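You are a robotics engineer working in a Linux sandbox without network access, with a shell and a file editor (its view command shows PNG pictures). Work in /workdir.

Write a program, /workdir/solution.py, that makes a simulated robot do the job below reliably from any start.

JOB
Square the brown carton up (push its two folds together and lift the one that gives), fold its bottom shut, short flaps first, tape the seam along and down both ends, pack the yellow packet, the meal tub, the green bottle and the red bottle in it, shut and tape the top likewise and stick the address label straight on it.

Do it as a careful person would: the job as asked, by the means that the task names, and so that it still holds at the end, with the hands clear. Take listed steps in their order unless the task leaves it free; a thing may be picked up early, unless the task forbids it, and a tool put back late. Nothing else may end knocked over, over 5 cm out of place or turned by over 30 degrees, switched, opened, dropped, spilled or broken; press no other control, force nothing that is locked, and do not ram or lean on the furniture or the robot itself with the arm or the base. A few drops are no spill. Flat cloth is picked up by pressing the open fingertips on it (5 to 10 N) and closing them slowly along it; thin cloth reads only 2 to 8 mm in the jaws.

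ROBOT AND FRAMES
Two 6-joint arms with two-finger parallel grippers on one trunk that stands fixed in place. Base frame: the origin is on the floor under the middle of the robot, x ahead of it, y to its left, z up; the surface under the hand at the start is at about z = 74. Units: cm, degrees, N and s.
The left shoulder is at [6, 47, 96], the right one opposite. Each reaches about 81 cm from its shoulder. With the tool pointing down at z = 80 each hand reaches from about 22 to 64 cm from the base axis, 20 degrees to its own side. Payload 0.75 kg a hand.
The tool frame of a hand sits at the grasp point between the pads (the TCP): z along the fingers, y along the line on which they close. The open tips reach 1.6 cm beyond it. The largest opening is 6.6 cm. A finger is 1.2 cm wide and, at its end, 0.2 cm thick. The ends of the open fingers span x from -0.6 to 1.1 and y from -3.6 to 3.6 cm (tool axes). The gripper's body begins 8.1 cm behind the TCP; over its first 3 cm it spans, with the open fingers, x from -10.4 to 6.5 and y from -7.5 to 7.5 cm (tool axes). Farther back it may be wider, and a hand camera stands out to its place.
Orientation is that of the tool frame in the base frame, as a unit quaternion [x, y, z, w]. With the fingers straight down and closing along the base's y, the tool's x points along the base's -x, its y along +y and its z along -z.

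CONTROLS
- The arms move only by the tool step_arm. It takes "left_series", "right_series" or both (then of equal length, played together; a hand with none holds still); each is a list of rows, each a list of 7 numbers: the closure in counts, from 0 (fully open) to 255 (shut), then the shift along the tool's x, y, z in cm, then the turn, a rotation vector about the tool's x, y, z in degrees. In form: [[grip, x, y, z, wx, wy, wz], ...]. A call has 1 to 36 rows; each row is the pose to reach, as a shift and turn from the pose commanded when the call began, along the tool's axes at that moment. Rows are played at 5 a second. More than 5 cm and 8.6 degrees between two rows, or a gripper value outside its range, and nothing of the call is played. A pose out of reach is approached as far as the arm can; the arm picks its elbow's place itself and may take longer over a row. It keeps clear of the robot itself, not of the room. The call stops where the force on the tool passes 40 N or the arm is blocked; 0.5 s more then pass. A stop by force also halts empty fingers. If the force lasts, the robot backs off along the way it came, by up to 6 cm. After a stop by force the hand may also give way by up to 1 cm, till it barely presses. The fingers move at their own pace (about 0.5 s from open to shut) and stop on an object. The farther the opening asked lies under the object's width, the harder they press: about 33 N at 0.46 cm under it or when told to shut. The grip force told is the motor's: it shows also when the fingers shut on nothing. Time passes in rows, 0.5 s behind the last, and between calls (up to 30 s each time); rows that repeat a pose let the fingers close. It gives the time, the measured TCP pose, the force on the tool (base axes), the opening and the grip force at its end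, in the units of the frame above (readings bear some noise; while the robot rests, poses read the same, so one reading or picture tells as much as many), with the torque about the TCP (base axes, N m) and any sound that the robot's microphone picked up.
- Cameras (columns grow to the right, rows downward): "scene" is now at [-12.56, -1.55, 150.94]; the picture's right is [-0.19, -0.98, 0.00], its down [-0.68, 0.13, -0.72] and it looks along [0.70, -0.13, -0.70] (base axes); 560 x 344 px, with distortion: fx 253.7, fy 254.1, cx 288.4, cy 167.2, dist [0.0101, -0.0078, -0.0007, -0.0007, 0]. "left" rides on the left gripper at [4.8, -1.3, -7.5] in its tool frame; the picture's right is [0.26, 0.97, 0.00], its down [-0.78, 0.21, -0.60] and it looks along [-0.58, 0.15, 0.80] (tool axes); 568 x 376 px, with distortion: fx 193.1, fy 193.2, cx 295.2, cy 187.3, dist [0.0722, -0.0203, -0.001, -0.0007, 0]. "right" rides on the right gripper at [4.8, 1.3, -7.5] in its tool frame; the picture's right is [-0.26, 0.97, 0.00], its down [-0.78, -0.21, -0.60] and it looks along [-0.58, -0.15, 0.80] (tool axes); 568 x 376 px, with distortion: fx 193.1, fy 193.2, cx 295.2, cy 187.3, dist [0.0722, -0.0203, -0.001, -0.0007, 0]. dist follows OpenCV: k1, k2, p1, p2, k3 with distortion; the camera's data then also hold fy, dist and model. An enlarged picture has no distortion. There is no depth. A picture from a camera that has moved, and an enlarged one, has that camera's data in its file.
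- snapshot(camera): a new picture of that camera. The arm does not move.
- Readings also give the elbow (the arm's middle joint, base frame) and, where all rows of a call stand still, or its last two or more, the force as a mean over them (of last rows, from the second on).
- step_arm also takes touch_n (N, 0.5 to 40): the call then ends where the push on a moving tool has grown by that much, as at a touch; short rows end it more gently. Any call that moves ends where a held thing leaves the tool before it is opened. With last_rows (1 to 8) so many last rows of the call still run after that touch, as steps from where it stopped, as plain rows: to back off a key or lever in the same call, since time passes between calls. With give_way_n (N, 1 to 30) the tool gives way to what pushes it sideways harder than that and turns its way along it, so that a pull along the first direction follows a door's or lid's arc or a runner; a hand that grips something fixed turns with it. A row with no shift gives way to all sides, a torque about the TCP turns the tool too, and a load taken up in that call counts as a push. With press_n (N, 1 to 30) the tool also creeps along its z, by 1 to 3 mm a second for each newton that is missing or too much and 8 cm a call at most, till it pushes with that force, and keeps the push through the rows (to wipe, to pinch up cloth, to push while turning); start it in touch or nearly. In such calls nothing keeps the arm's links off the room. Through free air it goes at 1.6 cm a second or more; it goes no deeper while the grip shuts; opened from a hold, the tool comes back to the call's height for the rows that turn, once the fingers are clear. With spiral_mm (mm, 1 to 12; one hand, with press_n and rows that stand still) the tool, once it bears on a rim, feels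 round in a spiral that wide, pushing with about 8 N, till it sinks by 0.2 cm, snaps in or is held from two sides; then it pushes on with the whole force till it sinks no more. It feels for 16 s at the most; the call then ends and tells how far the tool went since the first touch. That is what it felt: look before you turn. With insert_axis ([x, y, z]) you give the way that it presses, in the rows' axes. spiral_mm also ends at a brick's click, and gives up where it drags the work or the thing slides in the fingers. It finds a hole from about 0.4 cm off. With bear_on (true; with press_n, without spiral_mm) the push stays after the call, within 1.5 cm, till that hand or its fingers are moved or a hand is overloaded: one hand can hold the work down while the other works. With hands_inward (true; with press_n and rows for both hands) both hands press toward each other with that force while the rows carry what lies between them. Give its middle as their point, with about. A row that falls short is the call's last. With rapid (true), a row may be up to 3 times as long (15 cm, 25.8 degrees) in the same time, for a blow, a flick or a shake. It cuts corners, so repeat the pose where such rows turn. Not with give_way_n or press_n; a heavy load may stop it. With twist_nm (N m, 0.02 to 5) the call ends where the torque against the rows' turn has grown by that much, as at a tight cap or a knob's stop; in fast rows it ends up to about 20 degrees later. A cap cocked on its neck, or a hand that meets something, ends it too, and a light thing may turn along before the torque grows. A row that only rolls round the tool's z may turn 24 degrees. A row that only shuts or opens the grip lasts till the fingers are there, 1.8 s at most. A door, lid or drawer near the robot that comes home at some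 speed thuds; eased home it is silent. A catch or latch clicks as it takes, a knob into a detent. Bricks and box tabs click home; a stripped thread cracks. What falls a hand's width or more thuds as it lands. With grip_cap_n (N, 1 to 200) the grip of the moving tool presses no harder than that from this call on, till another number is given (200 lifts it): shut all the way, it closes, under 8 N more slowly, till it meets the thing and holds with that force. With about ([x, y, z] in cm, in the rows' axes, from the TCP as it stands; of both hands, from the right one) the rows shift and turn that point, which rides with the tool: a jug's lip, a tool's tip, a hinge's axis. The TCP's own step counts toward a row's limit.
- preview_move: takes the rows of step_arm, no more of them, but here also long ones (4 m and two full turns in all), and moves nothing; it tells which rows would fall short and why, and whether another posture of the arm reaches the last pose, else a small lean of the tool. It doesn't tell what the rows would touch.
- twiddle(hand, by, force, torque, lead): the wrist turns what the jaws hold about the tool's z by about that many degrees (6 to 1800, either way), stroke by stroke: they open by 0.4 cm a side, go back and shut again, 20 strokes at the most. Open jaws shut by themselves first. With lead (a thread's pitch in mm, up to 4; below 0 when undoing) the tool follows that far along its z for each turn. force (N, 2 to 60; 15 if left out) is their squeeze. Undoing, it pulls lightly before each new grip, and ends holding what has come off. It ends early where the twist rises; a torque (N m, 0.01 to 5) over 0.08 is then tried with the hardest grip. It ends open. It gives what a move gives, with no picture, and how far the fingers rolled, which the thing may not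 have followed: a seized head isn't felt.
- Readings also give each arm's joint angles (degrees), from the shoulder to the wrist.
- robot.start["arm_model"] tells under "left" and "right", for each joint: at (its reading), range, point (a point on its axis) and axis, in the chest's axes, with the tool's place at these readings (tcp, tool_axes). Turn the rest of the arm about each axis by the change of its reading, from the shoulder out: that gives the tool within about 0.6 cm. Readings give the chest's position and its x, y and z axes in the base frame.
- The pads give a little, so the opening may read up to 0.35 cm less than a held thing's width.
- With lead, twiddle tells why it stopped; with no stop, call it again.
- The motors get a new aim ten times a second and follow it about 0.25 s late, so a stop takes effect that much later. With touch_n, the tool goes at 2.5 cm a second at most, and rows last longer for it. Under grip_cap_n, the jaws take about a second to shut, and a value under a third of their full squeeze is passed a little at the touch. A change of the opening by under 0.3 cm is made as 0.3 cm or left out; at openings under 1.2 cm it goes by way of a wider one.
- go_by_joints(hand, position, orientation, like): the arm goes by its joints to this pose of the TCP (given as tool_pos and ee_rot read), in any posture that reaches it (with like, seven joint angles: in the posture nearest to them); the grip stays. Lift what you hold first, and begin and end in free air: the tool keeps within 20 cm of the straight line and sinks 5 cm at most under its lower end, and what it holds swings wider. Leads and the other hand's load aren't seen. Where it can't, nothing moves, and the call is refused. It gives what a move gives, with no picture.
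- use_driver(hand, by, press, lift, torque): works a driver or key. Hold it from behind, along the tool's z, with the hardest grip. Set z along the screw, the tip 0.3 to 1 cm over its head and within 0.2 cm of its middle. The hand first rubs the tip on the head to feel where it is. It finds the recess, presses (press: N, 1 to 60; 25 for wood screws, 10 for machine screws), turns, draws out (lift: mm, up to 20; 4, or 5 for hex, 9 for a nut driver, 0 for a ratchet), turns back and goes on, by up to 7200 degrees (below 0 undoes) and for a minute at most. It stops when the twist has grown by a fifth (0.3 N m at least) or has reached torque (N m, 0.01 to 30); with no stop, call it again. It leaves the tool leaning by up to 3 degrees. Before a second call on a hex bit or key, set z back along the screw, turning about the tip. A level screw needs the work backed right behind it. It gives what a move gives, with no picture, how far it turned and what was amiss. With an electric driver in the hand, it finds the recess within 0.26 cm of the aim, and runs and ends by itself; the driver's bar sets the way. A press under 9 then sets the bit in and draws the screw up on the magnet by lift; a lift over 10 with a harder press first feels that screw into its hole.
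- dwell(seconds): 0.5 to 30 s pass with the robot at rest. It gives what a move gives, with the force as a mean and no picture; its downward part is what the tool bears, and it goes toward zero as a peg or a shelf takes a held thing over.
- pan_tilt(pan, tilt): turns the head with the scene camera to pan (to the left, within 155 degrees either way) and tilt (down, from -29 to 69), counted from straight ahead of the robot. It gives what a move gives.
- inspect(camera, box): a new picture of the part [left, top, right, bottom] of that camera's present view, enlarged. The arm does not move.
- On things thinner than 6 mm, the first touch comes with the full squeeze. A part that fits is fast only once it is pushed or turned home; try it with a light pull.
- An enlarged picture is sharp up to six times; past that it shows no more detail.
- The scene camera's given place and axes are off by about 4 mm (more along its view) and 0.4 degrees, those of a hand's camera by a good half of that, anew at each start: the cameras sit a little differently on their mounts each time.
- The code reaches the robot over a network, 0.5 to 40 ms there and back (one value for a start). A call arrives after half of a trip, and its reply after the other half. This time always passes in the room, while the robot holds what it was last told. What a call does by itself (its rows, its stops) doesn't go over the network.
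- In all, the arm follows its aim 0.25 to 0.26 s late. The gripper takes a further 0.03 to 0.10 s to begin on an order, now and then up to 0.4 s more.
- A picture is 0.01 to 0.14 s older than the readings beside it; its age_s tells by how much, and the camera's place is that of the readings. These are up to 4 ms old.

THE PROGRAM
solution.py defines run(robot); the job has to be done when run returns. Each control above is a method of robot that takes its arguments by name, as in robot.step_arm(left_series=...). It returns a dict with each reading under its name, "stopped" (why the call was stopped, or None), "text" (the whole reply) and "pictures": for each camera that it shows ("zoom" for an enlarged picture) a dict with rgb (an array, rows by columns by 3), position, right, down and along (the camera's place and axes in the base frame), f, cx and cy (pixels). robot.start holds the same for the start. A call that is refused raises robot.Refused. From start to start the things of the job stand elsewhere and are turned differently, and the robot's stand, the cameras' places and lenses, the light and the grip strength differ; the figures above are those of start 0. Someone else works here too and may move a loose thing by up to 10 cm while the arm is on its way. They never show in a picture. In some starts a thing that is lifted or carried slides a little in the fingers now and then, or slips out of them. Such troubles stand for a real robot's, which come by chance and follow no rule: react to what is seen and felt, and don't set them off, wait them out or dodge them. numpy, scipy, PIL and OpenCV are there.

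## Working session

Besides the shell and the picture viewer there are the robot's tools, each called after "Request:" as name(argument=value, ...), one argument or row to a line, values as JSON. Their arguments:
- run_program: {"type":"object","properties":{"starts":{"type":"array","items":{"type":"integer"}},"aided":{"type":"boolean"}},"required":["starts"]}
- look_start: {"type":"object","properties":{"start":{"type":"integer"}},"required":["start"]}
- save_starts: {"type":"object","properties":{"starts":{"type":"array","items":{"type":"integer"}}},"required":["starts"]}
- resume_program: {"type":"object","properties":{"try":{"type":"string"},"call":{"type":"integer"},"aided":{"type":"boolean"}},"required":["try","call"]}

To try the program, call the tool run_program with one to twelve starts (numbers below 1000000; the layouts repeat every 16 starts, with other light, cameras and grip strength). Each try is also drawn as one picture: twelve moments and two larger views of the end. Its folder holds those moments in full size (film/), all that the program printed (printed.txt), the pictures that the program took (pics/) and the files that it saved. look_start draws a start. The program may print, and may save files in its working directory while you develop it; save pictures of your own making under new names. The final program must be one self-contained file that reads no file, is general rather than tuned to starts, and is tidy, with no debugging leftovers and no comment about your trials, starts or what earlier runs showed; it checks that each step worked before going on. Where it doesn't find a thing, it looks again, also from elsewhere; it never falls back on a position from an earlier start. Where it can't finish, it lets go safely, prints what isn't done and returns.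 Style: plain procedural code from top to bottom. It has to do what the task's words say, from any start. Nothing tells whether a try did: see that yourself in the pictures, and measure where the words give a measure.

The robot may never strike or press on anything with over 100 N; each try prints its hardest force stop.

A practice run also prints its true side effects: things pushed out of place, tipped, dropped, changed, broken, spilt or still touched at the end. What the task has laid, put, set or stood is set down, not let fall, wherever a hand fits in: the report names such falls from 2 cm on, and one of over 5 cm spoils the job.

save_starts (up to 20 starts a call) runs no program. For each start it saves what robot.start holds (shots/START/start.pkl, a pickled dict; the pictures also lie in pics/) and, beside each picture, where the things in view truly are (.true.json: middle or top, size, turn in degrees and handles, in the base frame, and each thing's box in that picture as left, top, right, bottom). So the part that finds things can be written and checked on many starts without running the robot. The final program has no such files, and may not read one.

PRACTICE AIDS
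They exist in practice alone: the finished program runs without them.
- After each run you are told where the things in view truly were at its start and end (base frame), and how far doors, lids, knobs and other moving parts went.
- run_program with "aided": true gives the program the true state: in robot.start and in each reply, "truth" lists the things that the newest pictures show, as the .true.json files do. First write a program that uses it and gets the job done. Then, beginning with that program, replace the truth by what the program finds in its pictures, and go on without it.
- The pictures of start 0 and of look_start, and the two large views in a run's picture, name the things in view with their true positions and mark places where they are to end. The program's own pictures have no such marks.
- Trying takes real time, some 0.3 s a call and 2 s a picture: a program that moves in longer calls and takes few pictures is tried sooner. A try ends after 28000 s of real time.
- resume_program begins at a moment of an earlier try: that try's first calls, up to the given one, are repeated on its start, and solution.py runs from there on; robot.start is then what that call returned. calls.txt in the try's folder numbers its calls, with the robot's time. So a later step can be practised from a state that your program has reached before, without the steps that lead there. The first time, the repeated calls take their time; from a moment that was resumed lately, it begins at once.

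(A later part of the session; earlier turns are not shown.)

```bash
cd /workdir && cat sol/c_see.py sol/d_carton.py
```

```text
# ---------------------------------------------------------------- finding things

def block(xs, ys, zs):
    return np.array(list(itertools.product(xs, ys, zs)), float)


def drum(*rings, middle=(0, 0)):
    """Points on rings given as (radius, height)."""
    return np.array([[middle[0] + r * np.cos(a), middle[1] + r * np.sin(a), z]
                     for r, z in rings for a in np.arange(20) * np.pi / 10])


def bottle(colour):
    return [(colour, drum((2.1, 0), (2.1, 5.8), (1.2, 7))), ('any', drum((2.1, 1.4), (2.1, 3.9))),
            (colour, drum((2.1, 3.9), (2.1, 5.8), (1.2, 7))), ('white', drum((1.2, 7.1), (1.2, 8.5)))]


# Coloured convex parts, painted in this order, about the middle of each thing's footprint.
SHAPES = {
    'yellow packet': [('any', block((-3.75, 3.75), (-2.25, 2.25), (0, 3.5))),
                      ('yellow', block((-3.75, 3.75), (-2.25, 2.25), (3.5,)))],
    'meal tub': [('any', drum((2.6, 0), (2.6, 3.5))), ('blue', drum((2.75, 3.5), (2.75, 4.5)))],
    'green bottle': bottle('green'),
    'red bottle': bottle('red'),
    'label': [('dark', block((-2.8, 8.4), (-6, 6), (0, 7.4))), ('white', block((-5.7, 5.7), (-3.8, 3.8), (7.5,)))],
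    'flat carton': [('card', block((-12.6, 12.6), (-37.1, .1), (.2, 1)))],
    'tape gun': [('tape', drum((5.35, .5), (5.35, 5.3), middle=(3.7, .9))),
                 ('red', drum((3.6, 5.3), middle=(3.7, .9))),
                 ('red', block((-15.2, -2.6), (-2.7, -.7), (1.3, 4.5)))]}
YAWS = {'yellow packet': range(0, 180, 30), 'label': range(-60, 61, 15), 'flat carton': range(-60, 61, 10),
        'tape gun': range(-90, 91, 12)}
LONG, SHORT, DEEP, FLAP, BOARD = 22., 15., 9.8, 7.5, .35


def colour_masks(view):
    if 'masks' not in view:
        rgb = cv2.GaussianBlur(view['rgb'].astype(np.float32), (0, 0), .8) + 2
        red, blue, light = np.log(rgb[..., 0] / rgb[..., 1]), np.log(rgb[..., 2] / rgb[..., 1]), rgb.max(2)
        table = (red < -.06) & (red > -.45) & (blue < -.15)
        grey = (abs(red) < .22) & (blue > red - .62) & (blue < .25) & ~table
        white = grey & (light > 1.25 * (np.median(light[table]) if table.sum() > 500 else 85))
        view['masks'] = dict(
            table=table, white=white, dark=(grey & ~white) | (light < 18), any=~table,
            card=(red > .17) & (red < .7) & (blue < -.33) & (blue > -.75 - red) & (light > 18) & ~grey,
            tape=(red > .42) & (red < .9) & (blue < -.65 - red),
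            yellow=(red > .1) & (red < .47) & (blue < -1.05) & (light > 70),
            red=red > .9, blue=(blue > .3) & (red < -.3), green=(red < -.45) & (blue < -.1))
    return view['masks']


def colour_score(view, colour):
    """Per pixel, how well it agrees with a part of this colour; dark pixels may be an arm in the way."""
    masks = colour_masks(view)
    if colour == 'any':
        return np.where(masks['table'], -.5, .2).astype(np.float32)
    return np.select([masks[colour], masks['dark'], masks['table']], [1, -.1, -1], -.5).astype(np.float32)


def agreement(view, parts):
    """Sum of the pixel scores under the painted parts, and the number of these pixels."""
    scores = view.setdefault('scores', {})
    colours = list({colour: 0 for colour, _ in parts})
    canvas = np.zeros(view['rgb'].shape[:2], np.uint8)
    for colour, points in parts:
        outline = cv2.convexHull(np.rint(project(view, points) * 16).astype(np.int32))
        cv2.fillConvexPoly(canvas, outline, colours.index(colour) + 1, cv2.LINE_8, 4)
    left, top, width, height = cv2.boundingRect(canvas)
    window = np.s_[top:top + height, left:left + width]
    for colour in set(colours) - set(scores):
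        scores[colour] = colour_score(view, colour)
    total = sum(scores[colour][window][canvas[window] == k + 1].sum() for k, colour in enumerate(colours))
    return float(total), cv2.countNonZero(canvas)


def fit(views, model, start, steps, doubt=0.):
    """The model's numbers that best explain the pictures, and the mean pixel score (1 at best).

    Leaving the start by a step has to gain more than the doubt, in pixels.
    """
    def score(numbers):
        parts = model(numbers)
        stray = (numbers - start) / np.maximum(steps, 1e-6)
        return np.sum([agreement(view, parts) for view in views], 0) - [doubt * stray @ stray, 0]

    best = np.array(start, float)
    top = score(best)
    chance = np.random.default_rng(0)
    for size in .62 ** np.arange(9):
        for directions in np.eye(len(best)), np.linalg.qr(chance.normal(size=(len(best),) * 2))[0]:
            for stride in np.r_[directions, -directions] * steps * size:
                for _ in range(6):
                    trial = score(best + stride)
                    if trial[0] <= top[0]:
                        break
                    best, top = best + stride, trial
    return best, top[0] / max(top[1], 1)


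def on_table(place):
    return np.array([place[0], place[1], TABLE]), turn(place[2] * Z)


def standing(shape, place):
    return [(colour, placed(points, on_table(place))) for colour, points in shape]


def search(view, name, middle, span):
    """Best place (x, y, yaw) of a thing within span of the middle, and its score."""
    shape, yaws = SHAPES[name], YAWS.get(name, [0])
    grid = block(*[np.arange(m - s, m + s + .1, .8) for m, s in zip(middle, span)], (0,))
    chance = np.random.default_rng(0)
    probes = [(colour, chance.dirichlet([2 / len(points)] * len(points), 40) @ points)
              for colour, points in shape if colour != 'any']
    trials = []
    for yaw in yaws:
        total = np.zeros(len(grid))
        for colour, points in standing(probes, (0, 0, yaw)):
            pixels = project(view, grid[:, None] + points).astype(np.float32)
            hits = cv2.remap(colour_masks(view)[colour].astype(np.float32), pixels, None, cv2.INTER_NEAREST)
            total += np.log(hits.mean(1) + .05)
        place = np.r_[grid[total.argmax(), :2], yaw]
        trials.append((agreement(view, standing(shape, place))[0], tuple(place)))
    return fit([view], lambda place: standing(shape, place), max(trials)[1], [1.5, 1.5, 8 * (len(yaws) > 1)])


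def lying_carton(place):
    """The unfolded carton on its side, from its left fold's (x, y, yaw) and the angle at that fold."""
    up = turn(-np.clip(place[3], 0, 120) * X) @ [0, -SHORT, 0]
    corners = np.array([0 * Y, -LONG * Y, up - LONG * Y, up]) + BOARD * Z
    parts = []
    for k, half in enumerate(DEEP / 2 + FLAP + np.array([.4, 0, .4, 0])):
        edge = corners[[k, (k + 1) % 4]]
        edge = edge + BOARD * unit(np.cross(X, edge[1] - edge[0]))
        parts.append(('card', np.r_[edge - half * X, edge + half * X]))
    return standing(parts, place)


def upright_carton(numbers, height):
    """The carton with its upper short creases at this height: x, y, yaw, skew, far, left, near, right flap."""
    skew = np.radians(numbers[3])
    across = SHORT / 2 * np.array([np.sin(skew), np.cos(skew), 0])
    corners = np.array([a * LONG / 2 * X + b * across for a, b in ((1, -1), (1, 1), (-1, 1), (-1, -1))])
    parts = []
    for k, fold in enumerate(np.radians(np.clip(numbers[4:], -80, 90))):
        edge = corners[[k, (k + 1) % 4]]
        outward = unit(np.cross(edge[1] - edge[0], Z))
        foot = edge + BOARD * outward
        crease = foot + (height - TABLE + .4 * (k % 2)) * Z
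        parts.append(('card', np.r_[foot + .6 * (1 - k % 2) * Z, crease]))
        parts.append(('card', np.r_[crease, crease + FLAP * (np.cos(fold) * Z - np.sin(fold) * outward)]))
    return standing(parts, numbers)


def find(name):
    """Place of a thing on the table, by the head camera; turns the head if it is not seen at once."""
    for pan in (PAN, PAN + 30, PAN - 30):
        if pan != PAN:
            call('pan_tilt', pan=pan, tilt=TILT)
        place, _ = search(snapshot('scene'), name, (47, -21), (24, 60))
        size = max(norm(points).max() for _, points in SHAPES[name])
        view = zoom(placed(SHAPES[name][0][1].mean(0), on_table(place)), min(12 + size, 29))
        place, score = fit([view], lambda p: standing(SHAPES[name], p), place, [1, 1, 4 * (name in YAWS)])
        if pan != PAN:
            call('pan_tilt', pan=PAN, tilt=TILT)
            snapshot('scene')
        if score > .2:
            return place
    require(False, f'the {name} was not found')


def hover(hand, name, pose_over):
    """Brings the hand to pose_over(place) and returns the place once the hand's camera confirms it."""
    place = find(name)
    for _ in range(6):
        travel(hand, pose_over(place))
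        seen, score = search(snapshot(hand), name, place[:2], (13, 13))
        if score < .2:
            withdraw(hand)
            seen = find(name)
        elif norm(seen[:2] - place[:2]) < 1.5 and abs(wrap(seen[2] - place[2], 180)) < 15:
            return seen
        place = seen
    require(False, f'the {name} could not be approached')


def see_lying(guess):
    view = zoom(placed([0, -15, 7], on_table(guess)), 32)
    starts = [np.r_[search(view, 'flat carton', guess[:2], (14, 14))[0], 2], np.r_[guess[:3], 35], np.r_[guess[:3], 85]]
    place, score = max((fit([view], lying_carton, start, [2, 4, 5, 10]) for start in starts),
                       key=lambda found: agreement(view, lying_carton(found[0]))[0])
    require(score > .3, 'the carton was lost from sight')
    return place


def see_box(flaps):
    """Updates the standing carton's place; its flaps are about as given (far, left, near, right)."""
    def model(numbers):
        return upright_carton(numbers, STATE['height'])

    view = zoom([*STATE['box'][:2], (TABLE + STATE['height']) / 2 + 3], 32)
    skew = 0 if STATE['taped'] else 4
    start, _ = fit([view], model, np.r_[STATE['box'][:4], flaps], [1.5, 1.5, 5, skew, 0, 0, 0, 0], 12)
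    STATE['box'], score = fit([view], model, start, [.5, .5, 2, skew / 2, 6, 6, 6, 6], 12)
    require(score > .3, 'the carton is not standing as it should')


def box_frame():
    """Origin in the middle between the upper short creases, x along the seam."""
    return shifted(on_table(STATE['box']), (STATE['height'] - TABLE) * Z)


def on_box(point, axes):
    """Pose with the fingertips at a point of the box frame, the axes given in that frame too."""
    return tip_at(placed(point, box_frame()), box_frame()[1] @ axes)


# ---------------------------------------------------------------- squaring the carton up

FOLD_SPOT = np.array([44, -7, 0])       # where the flat carton's left fold is brought: x, y, yaw
BOX_SPOT = np.array([43, -9, -7])       # where the carton stands to be shut and taped


def carried(pose, place, target):
    """The pose after what lies at place (x, y, yaw) has been moved to the target."""
    origin = on_table(place)[0]
    return shifted(swung(pose, origin, (target[2] - place[2]) * Z), on_table(target)[0] - origin)


def slide_carton(place):
    """Presses the lying carton flat and slides it to where both hands have room at its folds."""
    spot = tip_at(placed([0, -18.5, 1.1], on_table(place)), turn(place[2] * Z) @ DOWN)
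    travel('right', raised(spot, 3 + SHORT * np.sin(np.radians(place[3]))) + (OPEN,))
    move(1, right=spot)
    push('right', -8 * Z)
    move(wait=1, right=spot)
    move(1.2, 2, right=carried(spot, place, FOLD_SPOT + .1 * (FOLD_SPOT - place[:3])))
    relax('right')
    move(1, right=raised(where('right'), 3 + place[3] / 4))
    withdraw('right')


def left_fold(place, slant, out=0., up=0.):
    """Left fingertips on the table against the left fold."""
    return tip_at(placed([0, out, up], on_table(place)), turn(place[2] * Z) @ lean(-12, slant, x=-X))


def open_carton(place):
    """Pushes the two folds together and lifts the right one; let go, it sinks part of the way back."""
    def fold(angle, radius=SHORT, up=.3):
        point = -LONG * Y + turn(-angle * X) @ [0, -radius, 0] + up * Z
        return tip_at(placed(point, on_table(place)), turn(place[2] * Z) @ lean(0, -30, y=-X))

    move(left=[left_fold(place, 40, 0, 18) + (0,), left_fold(place, 40, 1.5, 3)],
         right=[fold(0, 17, 18) + (OPEN,), fold(0, 17, 3)])
    for hand in HANDS:
        correct(hand)
    move(1, left=left_fold(place, 40, 1.5), right=fold(0, 17, .1))
    for angles in (0, 0, 0), (4, 8, 12, 16, 20), (25, 30, 35, 40), (46, 52, 58, 64), (70, 76, 82, 86):
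        force = turn(place[2] * Z) @ turn(-np.mean(angles) * X) @ Y * np.interp(angles[0], [0, 70], [13, 7])
        push('right', force)
        push('left', -1.1 * force * [1, 1, 0] - [0, 1, 3])
        move(1.6, left=left_fold(place, 40), right=[fold(angle) for angle in angles])
    call('dwell', seconds=15)
    relax(*HANDS)
    move(1.2, left=left_fold(place, 40), right=[fold(angle, 14.5) for angle in range(78, 29, -8)] + [fold(27, 19)])
    move(left=[left_fold(place, 40, 2, 1), left_fold(place, 40, 8, 20)], right=fold(25, 21, 12))
    rest(*HANDS)


def overbend_walls(place, seconds):
    """Takes the raised fold in the jaws and holds the walls far past square, since the creases spring back."""
    def fold(angle):
        slant = np.radians(min(90 - angle / 2, 58))
        lower_tip = turn(-angle * X) @ [0, np.interp(angle, [45, 90], [1.4, 2.2]), -BOARD]
        spread = (.4 - lower_tip[2]) / np.sin(slant)
        point = -LONG * Y + BOARD * Z + turn(-angle * X) @ [0, -SHORT, 0]
        point += lower_tip + spread / 2 * np.array([0, np.cos(slant), np.sin(slant)])
        axes = turn(place[2] * Z) @ lean(0, -np.degrees(slant), x=-X)
        return tip_at(placed(point, on_table(place)), axes) + (max(spread - .1, 1.3),)

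    def roll(first, last, leftward, downward):
        push('right', leftward * Y - downward * Z)
        move(1.2, right=[fold(angle) for angle in np.linspace(first, last, int(abs(last - first) / 4) + 2)])
        sh('roll', ['right']); tr()

    start = place[3] - np.interp(place[3], [30, 80], [2, 0])
    move(wait=1, left=[left_fold(place, 45, 4, 18) + (0,), left_fold(place, 45, 2, 3)],
         right=[raised(backed(fold(start), 8), 5) + (OPEN,), backed(fold(start), 5)])
    for hand in HANDS:
        correct(hand)
    move(1, wait=2, left=[left_fold(place, 45, 1.5), left_fold(place, 45)], right=[fold(start)[:2], fold(start)])
    push('left', -5 * Y - 3 * Z)
    roll(start, max(start, 80), 6, 1)
    roll(max(start, 84), 98, 6, 14)
    relax('left')
    move(1, left=left_fold(place, 45, 2, 1))
    move(left=left_fold(place, 45, 8, 20))
    roll(100, 114, 3, 14)
    rest('left')
    roll(114, 139, 3, 6)
    call('dwell', seconds=seconds)
    roll(139, 104, 0, 3)
    roll(104, 84, -1, -3)
    relax('right')
    move(1.5, right=backed(fold(80), 7))
    rest('right')


def square_up():
    """Turns the flat carton into a square tube that lies on its side, and returns its place."""
    place = np.r_[find('flat carton'), 2]
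    for _ in range(9):
        if place[3] < 45 and (abs(place[:3] - FOLD_SPOT) > np.array([2.5, 2.5, 7]) * (1 + place[3] / 30)).any():
            slide_carton(place)
        elif place[3] < 16:
            open_carton(place)
        else:
            overbend_walls(place, float(np.clip(3 * (91 - place[3]), 5, 24)))
        place = see_lying(place)
        tr(f'lying {place.round(1)}')
        if place[3] > 88:
            return place
    require(False, 'the carton could not be squared up')


def stand_up(place):
    """Takes the lying tube by its upper sheet and stands it on its top flaps."""
    table, angle = on_table(place), np.radians(place[3])
    pinch = (placed([-1.4 - DEEP / 2, -LONG / 2 - SHORT * np.cos(angle), SHORT * np.sin(angle) + .55], table),
             table[1] @ frame(X, x=-Y))
    travel('right', shifted(backed(pinch, 10), [0, -8, 10]) + (5,))
    move(right=backed(pinch, 10))
    settle('right')
    move(2, right=pinch)
    grip(right=0)
    if gap('right') < .15:
        grip(right=5)
        move(2, right=backed(pinch, 10))
        withdraw('right')
        return False
    standing_at = placed([0, -SHORT / 2, DEEP + FLAP + 1.8], on_table(BOX_SPOT))

    def lifted(share):
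        pitch = np.radians(90 * share)
        point = pinch[0] + share * (np.r_[BOX_SPOT[:2] + [8, -6], 0] - pinch[0])
        point[2] = TABLE + 15.6 * np.cos(pitch) + 17.3 * np.sin(pitch) + 3
        return point, turn(place[2] * (1 - share) * Z) @ turn(90 * share * Y) @ frame(X, x=-Y)

    way = [lifted(share) for share in np.linspace(0, 1, 13)]
    middle = np.r_[BOX_SPOT[:2] + [.5, -6], 0]
    way += [swung(way[-1], middle, -yaw * Z) for yaw in range(6, 91, 6)]
    down = standing_at, turn(BOX_SPOT[2] * Z) @ DOWN
    move(right=way + [raised(down, 2)], wait=1)
    correct('right')
    move(.5, right=down, wait=1)
    tr()
    grip(right=3)
    move(2, right=raised(down, 12))
    STATE.update(box=np.r_[BOX_SPOT, 0, 0, 0, 0, 0], height=TABLE + 17.8, clear=TABLE + 29)
    rest('right')
    see_box([0] * 4)
    return True


def erect_carton():
    place = square_up()
    mark('square')
    for _ in range(3):
        if stand_up(place):
            return
        place = see_lying(place)
    require(False, 'the carton could not be stood up')
```

```bash
cd /workdir && cat sol/e_flaps.py sol/f_tape.py
```

```text
# ---------------------------------------------------------------- folding flaps

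def about_crease(pose, point, vector):
    """The pose turned about a crease; point and turn are given in the box frame."""
    return swung(pose, placed(point, box_frame()), box_frame()[1] @ vector)


def flap_point(angle, radius):
    """How far in and how high a fingertip is that folds a flap; it starts near the flap's edge."""
    radius = np.interp(angle, [-20, 0, 45, 80], [6.6, 6.3, radius + .8, radius])
    return radius * np.sin(np.radians(angle)), radius * np.cos(np.radians(angle))


def crease_short_flap(end):
    """Pinches the far (1) or near (-1) short flap and bends it in, since a new crease is stiff."""
    def at(height):
        pose = on_box([end * (LONG + BOARD) / 2, 3.4, height], lean(0, -24, x=-Y))
        return about_crease(pose, end * LONG / 2 * X, -STATE['box'][3] * Z)

    travel('right', backed(at(4.8), 5.5) + (4.5,))
    settle('right')
    move(1.5, right=at(4.8))
    grip(right=0)
    bends = [about_crease(at(4.8), end * LONG / 2 * X, -end * angle * Y) for angle in range(5, 51, 5)]
    move(right=bends + bends[:3:-1])
    grip(right=4.5)
    move(2, right=backed(goal('right'), 7))


def shut_flaps():
    """Folds the short flaps, then the long ones; the left hand is left holding them down."""
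    for end in (1, -1):
        crease_short_flap(end)
        withdraw('right')
        see_box([20, 0, 10 - 10 * end, 0])
    mark('creased')

    def near(angle, side=5.8, up=0.):
        inward, height = flap_point(angle, 4.5)
        return on_box([inward - LONG / 2, side, height + up], lean(-55, 0, x=-X))

    def far(angle, side=2., up=0.):
        inward, height = flap_point(angle, 4.5)
        return on_box([LONG / 2 - inward, side, height + up], lean(0, np.interp(angle, [35, 80], [-36, -14]), x=-Y))

    move(left=near(-20, up=4) + (OPEN,), right=far(-20, up=3) + (0,))
    steer([dict(left=near(-5), right=far(-5))])
    move(left=[near(angle) for angle in range(0, 96, 5)], right=[far(angle) for angle in range(0, 96, 5)])
    sh('95'); tr()
    move(1, right=far(95, 1))
    see_box([90, 0, 85, 0])
    move(.3, wait=2, left=near(93, (SHORT + BOARD) / 2) + (0,))
    corner = goal('left')
    push('left', -5 * Z)
    move(left=[about_crease(corner, [0, SHORT / 2, .4], angle * X) for angle in range(4, 49, 4)])
    sh('48'); tr()

    def right_flap(angle, up=0.):
        inward, height = flap_point(angle, 5.3)
        return on_box([1.5, inward - SHORT / 2, height + .4 + up], lean(15, -20, x=-Y))

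    relax('right')
    move(right=[far(60, -1, 8), right_flap(-28, 4) + (5,)])
    see_box([90, 45, 85, 0])
    move(2, right=right_flap(-25))
    hold = where('left')[0], goal('left')[1]
    for a in ((-8, 0, 10, 20), (30, 40, 50), (62, 75, 88)):
        steer([dict(left=hold, right=right_flap(angle)) for angle in a])
    push('right', -7 * Z)
    move(right=right_flap(88))
    see_box([90, 45, 90, 90])
    corner = where('left')[0], goal('left')[1]
    relax('left')
    move(left=[about_crease(corner, [0, SHORT / 2, .4], -angle * X) for angle in range(4, 29, 4)])
    grip(left=3.5)
    move(1.5, left=backed(goal('left'), 11))

    def left_flap(angle, up=0., back=0.):
        inward, height = flap_point(angle, 5)
        return on_box([-5 - back, SHORT / 2 - inward - 2.7, height + .4 + up], lean(-40, 30, x=[-1, .7, 0]))

    move(left=left_flap(-20, 6, 10) + (OPEN,))
    see_box([90, 22, 90, 90])
    move(left=[left_flap(5, 5), left_flap(5)])
    steer([dict(left=left_flap(angle)) for angle in (20, 35, 50, 65, 80, 88)])
    push('left', -9 * Z)
    move(left=left_flap(88))
    sh('held'); tr()
    relax('right')
    move(2, right=raised(where('right'), 6))
    withdraw('right')
    see_box([90] * 4)


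# ---------------------------------------------------------------- the tape gun

GUN_GRIP = np.array([-3.8, -1.7, 2.4])      # in the frame of the lying gun, from the table
GUN_LOAD = (6, DOWN.T @ [6, 1.5, .5])
GUN_ON_NOSE = (4.2, (0, 0, 0))
GUN_ROLLER = np.array([14.2, -5.05, 2.9])
ROLLER_IN_HAND = DOWN.T @ (GUN_ROLLER - GUN_GRIP)
GUN_PLAY = np.array([0, 0, 0, 0, 0, .04])   # how the gun turns in the fingers, in degrees per N cm
GUN_NOSE = np.array([14.2, -6.25, 0])
GUN_ASIDE = np.array([48, -66, -8])


def gun_grip(place):
    return placed(GUN_GRIP, on_table(place)), turn(place[2] * Z) @ DOWN


def grip_gun():
    """Grips the lying gun by its handle and returns where it lies."""
    for _ in range(3):
        place = hover('right', 'tape gun', lambda place: raised(gun_grip(place), 11) + (OPEN,))
        pose = gun_grip(place)
        move(right=raised(pose, 4.5) + (5.5,))
        settle('right')
        move(1, right=pose)
        settle('right')
        grip(right=0)
        if 1.8 < gap('right') < 2.6:
            STATE.setdefault('gun home', place)
            return place
        grip(right=OPEN)
        withdraw('right')
    require(False, 'the tape gun could not be gripped')


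def release_gun():
    grip(right=5.5)
    move(2, right=raised(goal('right'), 8))
    withdraw('right')


def slide_gun(place=GUN_ASIDE):
    """Slides the lying gun over the table to the place."""
    grip_gun()
    move(1, right=raised(goal('right'), .8))
    move(2, 4, right=raised(gun_grip(place), .8))
    move(1, right=gun_grip(place))
    release_gun()


def gun_raising(place):
    """Poses that roll the gun upright with its nose on the table; lifted flat it would sag in the fingers."""
    nose, axes = placed(GUN_NOSE, on_table(place)), on_table(place)[1]
    return [shifted(swung(swung(gun_grip(place), nose, 10 * k * axes[:, 0]), nose, 2.5 * k * axes[:, 1]),
                    [0, 1.4 * k, .3]) for k in range(10)]


def roller_at(along, height, tilt, side=0.):
    """Pose with the roller at this point of the box frame and the handle tilted towards the robot."""
    gun = box_frame()[1] @ turn((90 - tilt) * Y) @ turn(90 * X)
    return placed([along, side, height], box_frame()) + gun @ (GUN_GRIP - GUN_ROLLER), gun @ DOWN


def raise_gun():
    place = grip_gun()
    STATE['right']['load'] = GUN_ON_NOSE
    move(3, 5, right=gun_raising(place))
    STATE['right']['load'] = GUN_LOAD
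    move(2, 5, right=[shifted(goal('right'), [0, 3, 4]), roller_at(16, -3, 11, -14)])


def lay_gun(place):
    """Lays the upright gun down on its side at the place."""
    way = gun_raising(place)[::-1]
    move(2.5, 5, wait=1, right=[roller_at(2, 0, 35, -16), raised(way[0], 3)])
    correct('right', point=ROLLER_IN_HAND)
    move(.6, right=way[0])
    relax('right')
    STATE['right']['load'] = GUN_ON_NOSE
    move(3, 5, right=way)
    STATE['right']['load'] = NO_LOAD
    move(wait=1, right=gun_grip(place))
    gs('laid')
    release_gun()


def roller_place():
    origin, axes = box_frame()
    return axes.T @ (placed(ROLLER_IN_HAND, where('right')) - origin)


def roll_tape(*way, step=.6):
    """Runs the roller through points (along, height, tilt, force along, force upward) of the box frame."""
    poses, seam = [], box_frame()[1][:, 0]
    for along, height, tilt, level, upward in way:
        q = joints_of('right', roller_at(along, height, tilt))
        axes, points, pose = arm_chain('right', q)
        torque = np.cross(axes, placed(ROLLER_IN_HAND, pose) - points) @ (level * seam + upward * Z)
        poses.append(pose_of('right', q + (COMPLIANCE + GUN_PLAY) * torque))
    push('left', (1 - .6 * level) * seam - 14 * Z)
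    require(move(step, 3, right=poses), 'the tape gun got stuck')
    STATE['right']['trim'] -= .6 * roller_place()[1] * np.cross(Z, seam)
    gs(way[-1])


def tape_seam():
    """Tapes up the far end, along the seam and down the near end, and cuts the tape there."""
    end, top, start, finish = 12.5, 1.7, -3.3, -3.9
    STATE['heard'] = ''
    for press in 5.5, 7:
        move(2, wait=1, right=roller_at(end + 2, start, 11))
        correct('right', point=ROLLER_IN_HAND)
        roll_tape((end, start, 11, 0, 0), (end, start, 11, -press, 0))
        roll_tape((end, -2, 11, -press, 2), (end, .5, 11, -press, 2), step=.4)
        if 'rip' in STATE['heard']:
            break
    require('rip' in STATE['heard'], 'the tape did not stick')
    roll_tape((end, 2.2, 11, -4, 2), (10.5, 2.2, 11, -2, 0), step=.4)
    roll_tape((10, top, 11, -1, -10), (3, top, 11, -1, -10))
    relax('left')
    beside = on_box([-1.5, 5.5, .6], lean(-10, 45, y=X))
    move(2, left=[raised(goal('left'), 3), raised(beside, 3)])
    move(1, left=beside)
    roll_tape((-3, top, 12, -1, -10), step=1)
    roll_tape((-9, top, 14, -1, -10), step=1)
    roll_tape((-13.5, top, 18, -1, -9))
    roll_tape((-14, 0, 50, 0, 0), (-14, -1.6, 54, 0, -2), step=1.5)
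    roll_tape((-end, -1.6, 54, 6, -1))
    roll_tape((-end, finish, 54, 6, -2), step=.4)
    require('snap' not in STATE['heard'], 'the tape parted too early')
    for tilt in 38, 31, 24:
        roll_tape((-end, finish, tilt, 6, -1), step=1)
        if 'snap' in STATE['heard']:
            break
    relax('right')
    move(1.5, 4, right=[roller_at(-15, -4.5, 35), roller_at(-14, -2, 35, -14)])
    relax('left')
    move(2, left=raised(where('left'), 6))
    withdraw('left')


def taped_share():
    """The share of the seam and of the near end on which the head camera sees tape."""
    view = zoom(placed([-3, 0, -2], box_frame()), 24)
    rgb = cv2.GaussianBlur(view['rgb'].astype(np.float32), (0, 0), 2) + 2
    seam = np.r_[block(range(-10, 11, 2), (0,), (.6,)), block((-LONG / 2 - BOARD,), (0,), (-1, -2, -3))]
    pixels = project(view, placed(seam + block((0,), (0, -5.5, 5.5), (0,))[:, None], box_frame()))
    tints = cv2.remap(np.log(rgb[..., 0] / rgb[..., 2]), pixels.astype(np.float32), None, cv2.INTER_LINEAR)
    print('tint', (tints[0] - tints[1:].min(0)).round(1))
    return np.mean(tints[0] - tints[1:].min(0) > .45)


def seal():
    """Folds the upper flaps shut and tapes them; after its last use the gun goes back where it was found."""
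    shut_flaps()
    mark('shut')
    raise_gun()
    mark('gun')
    tape_seam()
    lay_gun(STATE['gun home'] if STATE['taped'] else GUN_ASIDE)
    see_box([90] * 4)
    mark('taped')
    require(taped_share() > .9, 'the tape does not cover the seam')
    STATE['taped'] += 1
```

```bash
cd /workdir && cat sol/g_pack.py sol/h_label.py sol/z_run.py; cat dev/shim.py; cat ed.py s.sh o.sh v.sh
```

```text
# ---------------------------------------------------------------- turning the carton over

FLIP_SPOT = np.array([41, -15.5, 0])    # where the turned carton is set down, clear of the goods
PACK_SPOT = np.array([37.5, -4.5, 0])   # where the left hand reaches into it
HOLD_HEIGHT = 13.6                      # of the fingertips on the carton that stands on its top flaps
FULL_HEIGHT = 18.4


def on_walls(place, height, roll=0., out=0.):
    """Poses of both hands with their fingertips on the long walls of the rolled carton."""
    body = shifted(on_table(place), height * Z)[0], turn(place[2] * Z) @ turn(-roll * Y)
    slope = np.radians(26 * np.cos(np.radians(roll)) ** 3)
    reach = SHORT / 2 + BOARD + .8 * abs(np.sin(slope)) + out
    return {hand: tip_at(placed(side * reach * Y, body), body[1] @ frame([0, -side, -np.tan(slope)], x=Z))
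            for hand, side in zip(HANDS, (1, -1))}


def move_both(*steps, **pace):
    require(move(**pace, **{hand: [step[hand] for step in steps] for hand in HANDS}), 'the carton got stuck')


def turn_over():
    """Takes the carton between both hands, rolls it over and sets it on its taped bottom."""
    place, low = STATE['box'][:3], FULL_HEIGHT - HOLD_HEIGHT
    grip(left=0)
    move_both(on_walls(place, 28, out=5), on_walls(place, HOLD_HEIGHT + .7, out=1.5), wait=1)
    for hand in HANDS:
        correct(hand)
    move_both(on_walls(place, HOLD_HEIGHT), step=.5)
    for force in 5, 10:
        push('left', -force * Y)
        push('right', force * Y)
        move_both(on_walls(place, HOLD_HEIGHT))
    middle = (place + FLIP_SPOT) / 2
    move_both(on_walls(place, HOLD_HEIGHT + 2.5), on_walls(middle, 21), step=1)
    for hand in HANDS:
        correct(hand, (0, 0, 1))
    tr('up')
    move_both(*[on_walls(middle, 21, roll) for roll in range(5, 181, 5)], on_walls(FLIP_SPOT, 17, 180), step=1.5)
    move_both(on_walls(FLIP_SPOT, low + 2, 180), step=1.5)
    tr('low')
    move_both(on_walls(FLIP_SPOT, low - .2, 180), step=.5, wait=1)
    for hand in HANDS:
        push(hand)
    move_both(on_walls(FLIP_SPOT, low, 180, 1.5), step=.5)
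    move_both(on_walls(FLIP_SPOT, 15, 180, 2), on_walls(FLIP_SPOT, 26, 180, 5))
    STATE.update(box=np.r_[FLIP_SPOT, np.zeros(5)], height=TABLE + 10.4, clear=TABLE + 22)
    rest(*HANDS)
    see_box([0] * 4)


def on_long_flap(hand, outward=0.):
    """Pose that pinches the long flap on the hand's side, with the flap bent outward by this angle."""
    side = 1 if hand == 'left' else -1
    pose = on_box([-2 * (side > 0), side * (SHORT + BOARD) / 2, 4.4], lean(-25 * (side > 0), 0, x=-X))
    return about_crease(pose, [0, side * SHORT / 2, .4], -side * outward * X)


def pinch(hand, pose):
    travel(hand, backed(pose, 6) + (5.5,), TABLE + 22)
    settle(hand)
    move(1.5, **{hand: pose})
    grip(**{hand: 0})
    require(gap(hand) > .12, 'a top flap could not be gripped')


def unpinch():
    relax(*HANDS)
    grip(right=4.5)
    grip(left=4.5)
    move_both({hand: backed(goal(hand), 9) for hand in HANDS}, step=2)
    rest(*HANDS)


def spread_box():
    """Brings the carton within the left hand's reach and bends its right flap out of that hand's way."""
    here = on_long_flap('right')
    there = carried(here, STATE['box'], PACK_SPOT)
    pinch('right', here)
    move(1.2, 2, right=[raised(here, 1.2), raised(there, 1.2)], wait=1)
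    correct('right')
    move(.4, right=there)
    STATE['box'][:3] = PACK_SPOT
    see_box([0] * 4)
    pinch('left', on_long_flap('left'))
    push('left', -4 * Z)
    move(right=[about_crease(there, [0, -SHORT / 2, .4], angle * X) for angle in np.r_[5:91:5, 85:39:-5]])
    sh('bent'); tr()
    unpinch()
    see_box([0, 0, 0, -40])


def return_box():
    """Bends the spread flap back, past upright since it springs out again, and slides the carton back."""
    outward = -STATE['box'][7]
    pinch('right', on_long_flap('right', outward))
    move(right=[on_long_flap('right', angle) for angle in np.r_[outward:-22:-5, -22:9:5]])
    pinch('left', on_long_flap('left'))
    move_both({hand: raised(carried(goal(hand), STATE['box'], BOX_SPOT), .3) for hand in HANDS},
              step=.5, wait=1)
    STATE['box'][:3] = BOX_SPOT
    unpinch()
    see_box([0, 0, 0, -7])


# ---------------------------------------------------------------- packing

# Half length, half width and height of each thing.
SIZES = {'yellow packet': (3.75, 2.25, 3.5), 'meal tub': (2.6, 2.6, 4.5), 'green bottle': (2, 2, 8.5),
         'red bottle': (2, 2, 8.5), 'label': (7, 6, 7.5)}
# Width and height of the grip, the hand's lean, and the thing's x, y and the hand's yaw in the carton.
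GOODS = {'yellow packet': (4.4, 2.7, 21, (2.5, -3.1, 100)), 'meal tub': (5.2, 3.7, 21, (-3.1, -3.9, 72)),
         'green bottle': (2.5, 8.4, 36, (8.4, -4.4, 155)), 'red bottle': (2.5, 8.5, 4, (-8.5, -1.5, 0))}
FLOOR = .75


def hand_points(opening):
    """Points on the fingers and on the gripper's body, in the tool frame."""
    def filled(*spans):
        return block(*[np.linspace(a, b, int(b - a) + 2) for a, b in spans])

    half = opening / 2
    fingers = [block((-.5 - 2.2 * t, 1 + 1.8 * t), (-half - .3 - 3.5 * t, half + .3 + 3.5 * t), (1.6 - 9 * t,))
               for t in np.linspace(0, 1, 10)]
    return np.vstack(fingers + [filled((-2.5, 2.5), (-7.5, 7.5), (-9, -8.1)),
                                filled((-10.4, -6), (-2.2, 2.2), (-12, -9.6)),
                                filled((4.5, 6.5), (-2.6, 2.6), (-9.5, -7.2))])


def clearance(points, obstacles):
    """Least distance of the points from blocks on the table, each given as (place, size)."""
    least = np.inf
    for place, size in obstacles:
        origin, axes = on_table(place)
        beyond = abs((points - origin) @ axes) - size
        least = min(least, (norm(np.maximum(beyond, 0)) + np.minimum(beyond.max(1), 0)).min())
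    return least


def plan_grip(name, place, obstacles):
    """The grip that keeps the left hand clear of the thing's neighbours."""
    width, height, slant, _ = GOODS[name]
    points, now = hand_points(min(width + 2, OPEN)), joints_of('left', goal('left'))
    options = []
    for yaw in (place[2] + 180 * np.arange(2) if name in YAWS else range(0, 360, 10)):
        for extra in ((0, -6, 6, -12, 12) if height < 5 else (0,)):
            pose = shifted(on_table(place), height * Z)[0], turn(yaw * Z) @ lean(slant + extra, 0, x=X)
            merit = min(clearance(placed(points, pose), obstacles), 2) + min(reach_margin('left', pose), 0) / 5
            options.append((merit - abs(extra) / 12 - abs(joints_of('left', pose) - now).max() / 200, pose))
    return max(options, key=lambda option: option[0])[1]


def pick(name, neighbours):
    """Grips the thing with the left hand and tells whether it is held."""
    view = snapshot('scene')
    obstacles = [(search(view, other, (47, 15), (24, 24))[0], SIZES[other]) for other in neighbours]
    obstacles.append((STATE['box'], (LONG / 2 + BOARD, SHORT / 2 + BOARD, FULL_HEIGHT)))
    width = GOODS[name][0]
    place = hover('left', name, lambda place: raised(plan_grip(name, place, obstacles), 9) + (OPEN,))
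    pose = plan_grip(name, place, obstacles)
    print(name,'clear',round(clearance(placed(hand_points(min(width+2,OPEN)),pose),obstacles),1),joints_of('left',pose).round())
    move(2, wait=1, left=raised(pose, 3.5) + (min(width + 2, OPEN),))
    for _ in range(2):
        settle('left')
    move(.8, wait=1, left=pose)
    sh('pick',['left'])
    if where('left')[0][2] < pose[0][2] + .9:
        settle('left')
        grip(left=0)
    return abs(gap('left') - width) < .6


def put_in(name):
    """Carries the gripped thing over the flaps and sets it on the carton's floor; tells whether it arrived."""
    width, height, slant, (x, y, yaw) = GOODS[name]

    def inside(up, share=1.):
        point = placed([x * share, y * share, FLOOR + height], on_table(STATE['box']))
        return raised((point, box_frame()[1] @ turn(yaw * Z) @ lean(slant, 0, x=X)), up)

    taken = goal('left')
    move(2.5, 6, left=[raised(taken, up) for up in (4, 10, 16, 22)] + [inside(21, .7)], wait=1)
    if gap('left') < width - .8:
        return False
    correct('left')
    move(2, left=[inside(16, .7), inside(11, .75)], wait=1)
    correct('left')
    move(1.5, left=[inside(7, .9), inside(4.5)], wait=1)
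    sh('in',['left'])
    correct('left', (1, 1, 0))
    for aside in (0, 0), (0, -.8), (-.7 * np.sign(x), -.4), (.7 * np.sign(x), -.4), (0, .8):
        if any(aside):
            move(1.5, left=inside(5))
        move(.8, wait=1, left=[shifted(inside(up), [*aside, 0]) for up in (4.5, -.1)])
        sh('down',['left'])
        if where('left')[0][2] < goal('left')[0][2] + 1.2:
            break
    require(where('left')[0][2] < goal('left')[0][2] + 4, f'there is no room for the {name}')
    zoom([*STATE['box'][:2],84],20)
    held = gap('left') > width - .8
    grip(left=min(width + 1, OPEN))
    move(1.5, left=[inside(3), inside(7, .85), inside(12, .7)])
    snapshot('left')
    move(left=inside(22 - height, .7))
    return held


def pack():
    spread_box()
    mark('spread')
    waiting = list(GOODS)
    while waiting:
        name = waiting.pop(0)
        for _ in range(4):
            if pick(name, waiting + ['label']) and put_in(name):
                break
            grip(left=OPEN)
            move(2, left=raised(goal('left'), max(STATE['clear'] - goal('left')[0][2], 0)))
            rest('left')
        else:
            require(False, f'the {name} could not be packed')
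        rest('left')
        see_box([0, 0, 0, -40])
    mark('packed')
    return_box()


# ---------------------------------------------------------------- the label

LABEL_SPOT = np.array([0, 3.3, .6])     # in the box frame
LABEL_GRIP = -4.3                       # where the fingertips hold it, from its middle
FLAT_LABEL = (-5.7, 0), (5.7, 0)        # side views, as (along, up)
HANGING_LABEL = (-5.7, .2), (-2, -.7), (1.5, -2.3), (4.6, -4.2)


def on_label(label, along, up, pitch):
    """The left hand's pose for the label's near end; label is the pose of its middle when flat."""
    return tip_at(placed([LABEL_GRIP + along, 0, up], label), label[1] @ turn(pitch * Y) @ frame(X, x=Y))


def peel_label():
    """Pinches the end of the label that stands over the feeder's bar and peels the label off."""
    def on_feeder(place, *grip_pose):
        return on_label(raised(on_table(place), 7.5), *grip_pose)

    place = hover('left', 'label', lambda place: on_feeder(place, -3, 6, 40) + (OPEN,))
    move(2, wait=1, left=[on_feeder(place, -5, 3, 25) + (3,), on_feeder(place, -4, 0, 18)])
    for _ in range(2):
        settle('left')
    move(1, wait=1, left=on_feeder(place, 0, 0, 18))
    settle('left')
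    grip(left=0)
    move(.6, 3, left=[on_feeder(place, 1.2, 3.5, 30), on_feeder(place, 3, 7.5, 30), on_feeder(place, 3, 13, 10)])


def see_label(label, profile):
    """The label's shift along and across and its turn from the given pose, or None if it is not there.

    The profile gives points (along, up) of its side view.
    """
    def model(numbers):
        points = np.array([[along, side, up * numbers[3]] for along, up in profile for side in (-3.8, 3.8)])
        return [('white', placed(points @ turn(numbers[2] * Z).T + [*numbers[:2], 0], label))]

    numbers, score = fit([zoom(label[0], 15)], model, [0, 0, 0, 1], [1, 1, 5, .1], 10)
    print('NOTE label', numbers, score)
    return numbers[:3] if score > .25 else None


def lay_label(held):
    """Lays the held label on the carton, far end first, and presses it down from end to end."""
    def dabs(*alongs):
        return [on_box(LABEL_SPOT + [along, side, up], lean(0, -25, x=-Y))
                for along in alongs for side in (-2.2, 2.2) for up in (1.2, .3, -.4, -.4, -.4, 1.2)]

    move(.5, 3, left=[on_label(held, 1, 4.3, 10), on_label(held, .4, 2.6, 11)])
    correct('left')
    move(.5, 3, left=on_label(held, .1, .7, 22))
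    travel('right', raised(dabs(3.9)[0], 2) + (2,), TABLE + 20)
    settle('right')
    move(1.7, right=dabs(3.9, 2.8)[:-1])
    sh('dab')
    move(wait=2, left=on_label(held, .1, 1.4, 22) + (1.5,))
    move(.7, left=[on_label(held, -2, 1.4, 22), on_label(held, -5, 2, 22), on_label(held, -8, 6, 22)])
    withdraw('left')
    move(1.7, right=dabs(2.8)[-1:] + dabs(-.6, -1.7, -3, -4.1))
    withdraw('right')


def stick_label():
    spot = placed(LABEL_SPOT, box_frame()), box_frame()[1]
    for _ in range(3):
        peel_label()
        move(2.5, wait=1, left=[on_label(spot, 1, 11, 10), on_label(spot, 1, 6.5, 10)])
        settle('left')
        off = see_label((placed([1, 0, 6.5], spot), spot[1]), HANGING_LABEL)
        if off is not None:
            break
        withdraw('left')
    require(off is not None, 'the label could not be picked up')
    axes = spot[1] @ turn(-off[2] * Z)
    lay_label((spot[0] - axes[:, 1] * off[1], axes))
    see_box([90] * 4)
    off = see_label((placed(LABEL_SPOT, box_frame()), box_frame()[1]), FLAT_LABEL)
    e=DBG['truth'].get('address label'); e and print('LABEL', (turn(-tbox()[0][2]*Z)@(e['centre']-np.r_[tbox()[0][:2],85])).round(1), round(wrap(e['yaw']-tbox()[0][2],90)),e['tilt'])
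    require(off is not None and abs(off[2]) < 6, 'the label is not straight on the carton')


# ---------------------------------------------------------------- the job

def let_go():
    """Sets down what the hands hold, takes them clear of the work and puts the gun back."""
    relax(*HANDS)
    holds_gun = STATE['right']['load'] is GUN_LOAD
    if holds_gun:
        move(2, right=raised(where('right'), 10))
        lay_gun(STATE['gun home'])
    for hand in HANDS:
        if where(hand)[0][2] < TABLE + 26:
            move(wait=3, **{hand: where(hand) + (min(gap(hand) + 2, OPEN),)})
            move(1.5, **{hand: raised(backed(goal(hand), 4), 6)})
        withdraw(hand)
    if 'gun home' in STATE and norm((find('tape gun') - STATE['gun home'])[:2]) > 4:
        slide_gun(STATE['gun home'])


def run(robot):
    steps = [('calibrating', calibrate), ('moving the tape gun aside', slide_gun),
             ('squaring the carton up', erect_carton), ('shutting and taping the bottom', seal),
             ('turning the carton over', turn_over), ('packing', pack),
             ('shutting and taping the top', seal), ('sticking the label on', stick_label)]
    begin(robot)
    try:
        while steps:
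            steps[0][1]()
            mark(steps[0][1].__name__)
            del steps[0]
        print('The carton is packed, taped and labelled.')
    except (RuntimeError, robot.Refused) as trouble:
        print(f'Stopped: {trouble}. Not done: {", ".join(name for name, _ in steps)}.')
        mark('FAILED')
        try:
            let_go()
        except (RuntimeError, robot.Refused) as more:
            print(f'While letting go: {more}.')
# ---- debug shim
import pickle, time, builtins, traceback
np.set_printoptions(precision=2,suppress=True,linewidth=200)
def print(*a): builtins.print(*a,file=open('out.txt','a'))
DBG={'n':0,'truth':{},'log':[],'states':{},'tag':None}
_call=call
def call(name,**kw):
    DBG['states'][DBG['n']]=pickle.dumps((dict(STATE,read={k:v for k,v in STATE['read'].items() if k!='pictures'}),DBG['truth']))
    r=_call(name,**kw); DBG['n']+=1; n=DBG['n']
    DBG['truth'].update({e['name']:dict(e,n=n) for e in r.get('truth') or []})
    fr=[f'{f.name}:{f.lineno}' for f in traceback.extract_stack()[:-1] if f.name not in('play','move','run','main','<module>','wrapper') and 'solution' in f.filename]
    DBG['log'].append((n,name,kw,{k:v for k,v in r.items() if k!='pictures'},fr))
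    if r.get('stopped') and 'left the tool' not in r['stopped']: print('STOP',n,fr,r['stopped'][11:90])
    if 'out of reach' in r.get('text',''): print('SHORT',n,fr,r['text'].split('out of reach')[1].split('\n')[0][35:])
    if r.get('heard') and r['heard']!='rip': print('HEARD',n,r['heard'])
    return r
_make_view=make_view
def make_view(p,hand=None):
    v=_make_view(p,hand); n=DBG['n']; v['n']=n
    cv2.imwrite(f'v{n:03d}.png',v['rgb'][...,::-1]); pickle.dump(dict(v,rgb=None,truth=DBG['truth']),open(f'v{n:03d}.pk','wb')); return v
_play=play
def play(paths):
    for h,path in paths.items():
        m,k=min((reach_margin(h,within_reach(h,p[:2]))-99*(norm(turn_vector(within_reach(h,p[:2])[1].T@p[1]))>12 and p[0][2]<97),k) for k,p in enumerate(path))
        if m<0: print('REACH',h,DBG['n']+1,[f'{f.name}:{f.lineno}' for f in traceback.extract_stack() if f.name not in('play','move','grip')][-1],joints_of(h,path[k]).round(),round(float(norm(path[k][0]-HAND*path[k][1][:,2]-SHOULDER[h])),1))
    return _play(paths)
def mark(name): print('MARK',name,DBG['n'],STATE['read']['t'])
def sh(tag='',hands=HANDS):
    print(tag,DBG['n'],*[f"{h[0]} {where(h)[0].round(1)} e{(where(h)[0]-goal(h)[0]).round(1)} F{np.round(STATE['read'][h+'_force']).astype(int)} g{gap(h)}" for h in hands])
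def lagforce(h):
    q=joints_of(h,read_pose(h)); ax,pt,P=arm_chain(h,q); J=np.cross(ax,P[0]-pt); w=COMPLIANCE/FRICTION_LAG
    return np.linalg.lstsq(J*w[:,None],(STATE[h]['sent']-q)/FRICTION_LAG,rcond=None)[0]
def tr(tag=''):
    o=[]
    for k,e in DBG['truth'].items():
        if e['n']<DBG['n']: continue
        k=k.replace('brown carton ','')
        if 'now' in e and ('wall' in k and 'left' not in k or 'flap' in k and abs(e['now'])<2): pass
        elif 'now' in e: o.append(''.join(w[0] for w in k.split()[:2])+'=%d'%e['now'])
        elif k=='brown carton': o.append(f"ton {e['centre']} y{e['yaw']:.0f} t{e['tilt']}")
    print(tag,DBG['n'],' '.join(sorted(o)))
_run=globals().get('run')
def run(robot):
    t=time.time()
    try:
        if RESUME:
            ROBOT[:]=[robot]; DBG['n']=RESUME[0]; s,DBG['truth']=pickle.loads(RESUME[1]); STATE.update(s); STATE.setdefault('taped',int(STATE.get('height',99)<86))
        elif 'main' in globals(): begin(robot)
        main() if 'main' in globals() else _run(robot)
    except Exception: print("Error",[f"{f.name}:{f.lineno}" for f in traceback.extract_tb(__import__("sys").exc_info()[2])][2:],traceback.format_exc().splitlines()[-1])
    finally:
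        DBG['states'][DBG['n']]=pickle.dumps((STATE,DBG['truth'])); pickle.dump(DBG['states'],open('states.pkl','wb')); pickle.dump(DBG['log'],open('log.pkl','wb')); print('END',DBG['n'],'real',round(time.time()-t))
def tbox():
    T=DBG['truth']; w=[T[k] for k in('brown carton','brown carton back wall','brown carton left wall','brown carton right wall') if k in T]
    if len(w)<4: w=w[:2]*2
    a,b=sorted((w[:2],w[2:]),key=lambda p:-min(e['n'] for e in p))[0]
    c=(np.array(a['centre'])+b['centre'])/2; d=np.array(a['centre'])-b['centre']
    yaw=a['yaw'] if a is w[0] else np.degrees(np.arctan2(d[1],d[0])); return np.r_[c[:2],wrap(yaw,180)],DBG['n']-min(a['n'],b['n'])
_see_box=see_box
def see_box(*a,**k):
    try: return _see_box(*a,**k)
    finally:
        if DBG['truth']: t,age=tbox(); tr(f"see {STATE['box'][:4].round(1)}{STATE['box'][4:].round().astype(int)} err{(STATE['box'][:3]-t).round(1)}"+'old'*(age>0))
        else: print('see',DBG['n'],STATE['box'].round(1))
TN={'label':'address label','tape gun':'red tape gun'}
_hover=hover
def hover(hand,name,*a):
    p=_hover(hand,name,*a); e=DBG['truth'].get(TN.get(name,name))
    print('hover',DBG['n'],name,p.round(1),*(['err',(p[:2]-e['centre'][:2]).round(1),round(wrap(p[2]-e['yaw'],90))*(name in YAWS)] if e else [])); return p
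def gs(tag=''):
    c,C=box_frame(); p,R=where('right'); G=R@DOWN.T; e=DBG['truth'].get('red tape gun'); r=STATE['read']
    print(tag,DBG['n'],'rol',(C.T@(p+G@(GUN_ROLLER-GUN_GRIP)-c)).round(1),'phi',round(np.degrees(np.arctan2(G[:,0]@C[:,0],-G[2,0]))),*(['inh',(G.T@(np.array(e['centre'])-p)+GUN_GRIP-[0,0,2.9]).round(1),'t',e['tilt'],'box',(tbox()[0]-STATE['box'][:3]).round(1)] if e else []),'F',(C.T@r['right_force']).round().astype(int),'T',round(C[:,1]@r['right_wrist_torque'],2),'g',gap('right'),r.get('heard') or '')
def lb(tag='',hand='left'):
    zoom(placed([0,0,5],where('left')),13); e=DBG['truth'].get('address label'); hand and snapshot(hand)
    sh(tag,['left']); e and print('   label',e['centre'],e['yaw'],e.get('tilt'),e.get('size'),'age',DBG['n']-e['n'])
# helper: rep(file, old, new) / between(file, start, end, new)
def rep(f,a,b,n=1):
    f='/workdir/'+f; s=open(f).read(); assert a in s,('missing',a[:60]); open(f,'w').write(s.replace(a,b) if n==0 else s.replace(a,b,n))
def cut(f,a,z,b):
    f='/workdir/'+f; s=open(f).read(); i=s.index(a); j=s.index(z,i) if z else len(s); open(f,'w').write(s[:i]+b+s[j:])
A,B,C,D,E,F,G,H=['sol/'+n+'.py' for n in 'a_base b_cal c_see d_carton e_flaps f_tape g_pack h_label'.split()]
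#!/bin/bash
# s.sh [RUN] : compact summary of all starts of a run
cd /workdir; r=${1:-$(ls runs | tail -1 | cut -c1-3)}
for d in runs/${r}_*; do echo "== $(basename $d): $(grep MARK $d/out.txt | awk '{printf "%s:%s ",$2,$3}')"; grep -E "^(STOP|Error|Stopped|While|SHORT|NOTE|LABEL)|thud" $d/out.txt | cut -c1-170 | head -${2:-8}; done
#!/bin/bash
# o.sh RUN_startN from to : lines of out.txt between two patterns
cd /workdir; sed -n "/$2/,/$3/{p;/$3/q}" runs/$1/out.txt | sed 's/  */ /g; s/\[ /[/g; s/ \]/]/g; s/\. / /g; s/\.\]/]/g' | grep -v "^HEARD.*rip$\|^REACH" | cut -c1-${4:-150}
#!/bin/bash
# v.sh RUN scale n n n ... : mosaic of views
cd /workdir; python3 - "$@" <<'P'
exec(open('dev/o2.py').read()); d=rd(sys.argv[1])[0]; n=sys.argv[3:]; k=float(sys.argv[2])
mos([cv2.imread(f'{d}/v{int(i):03d}.png') for i in n],min(2 if len(n)==4 and k>.65 else 3 if k>.65 else 4,len(n)),k)
P
```

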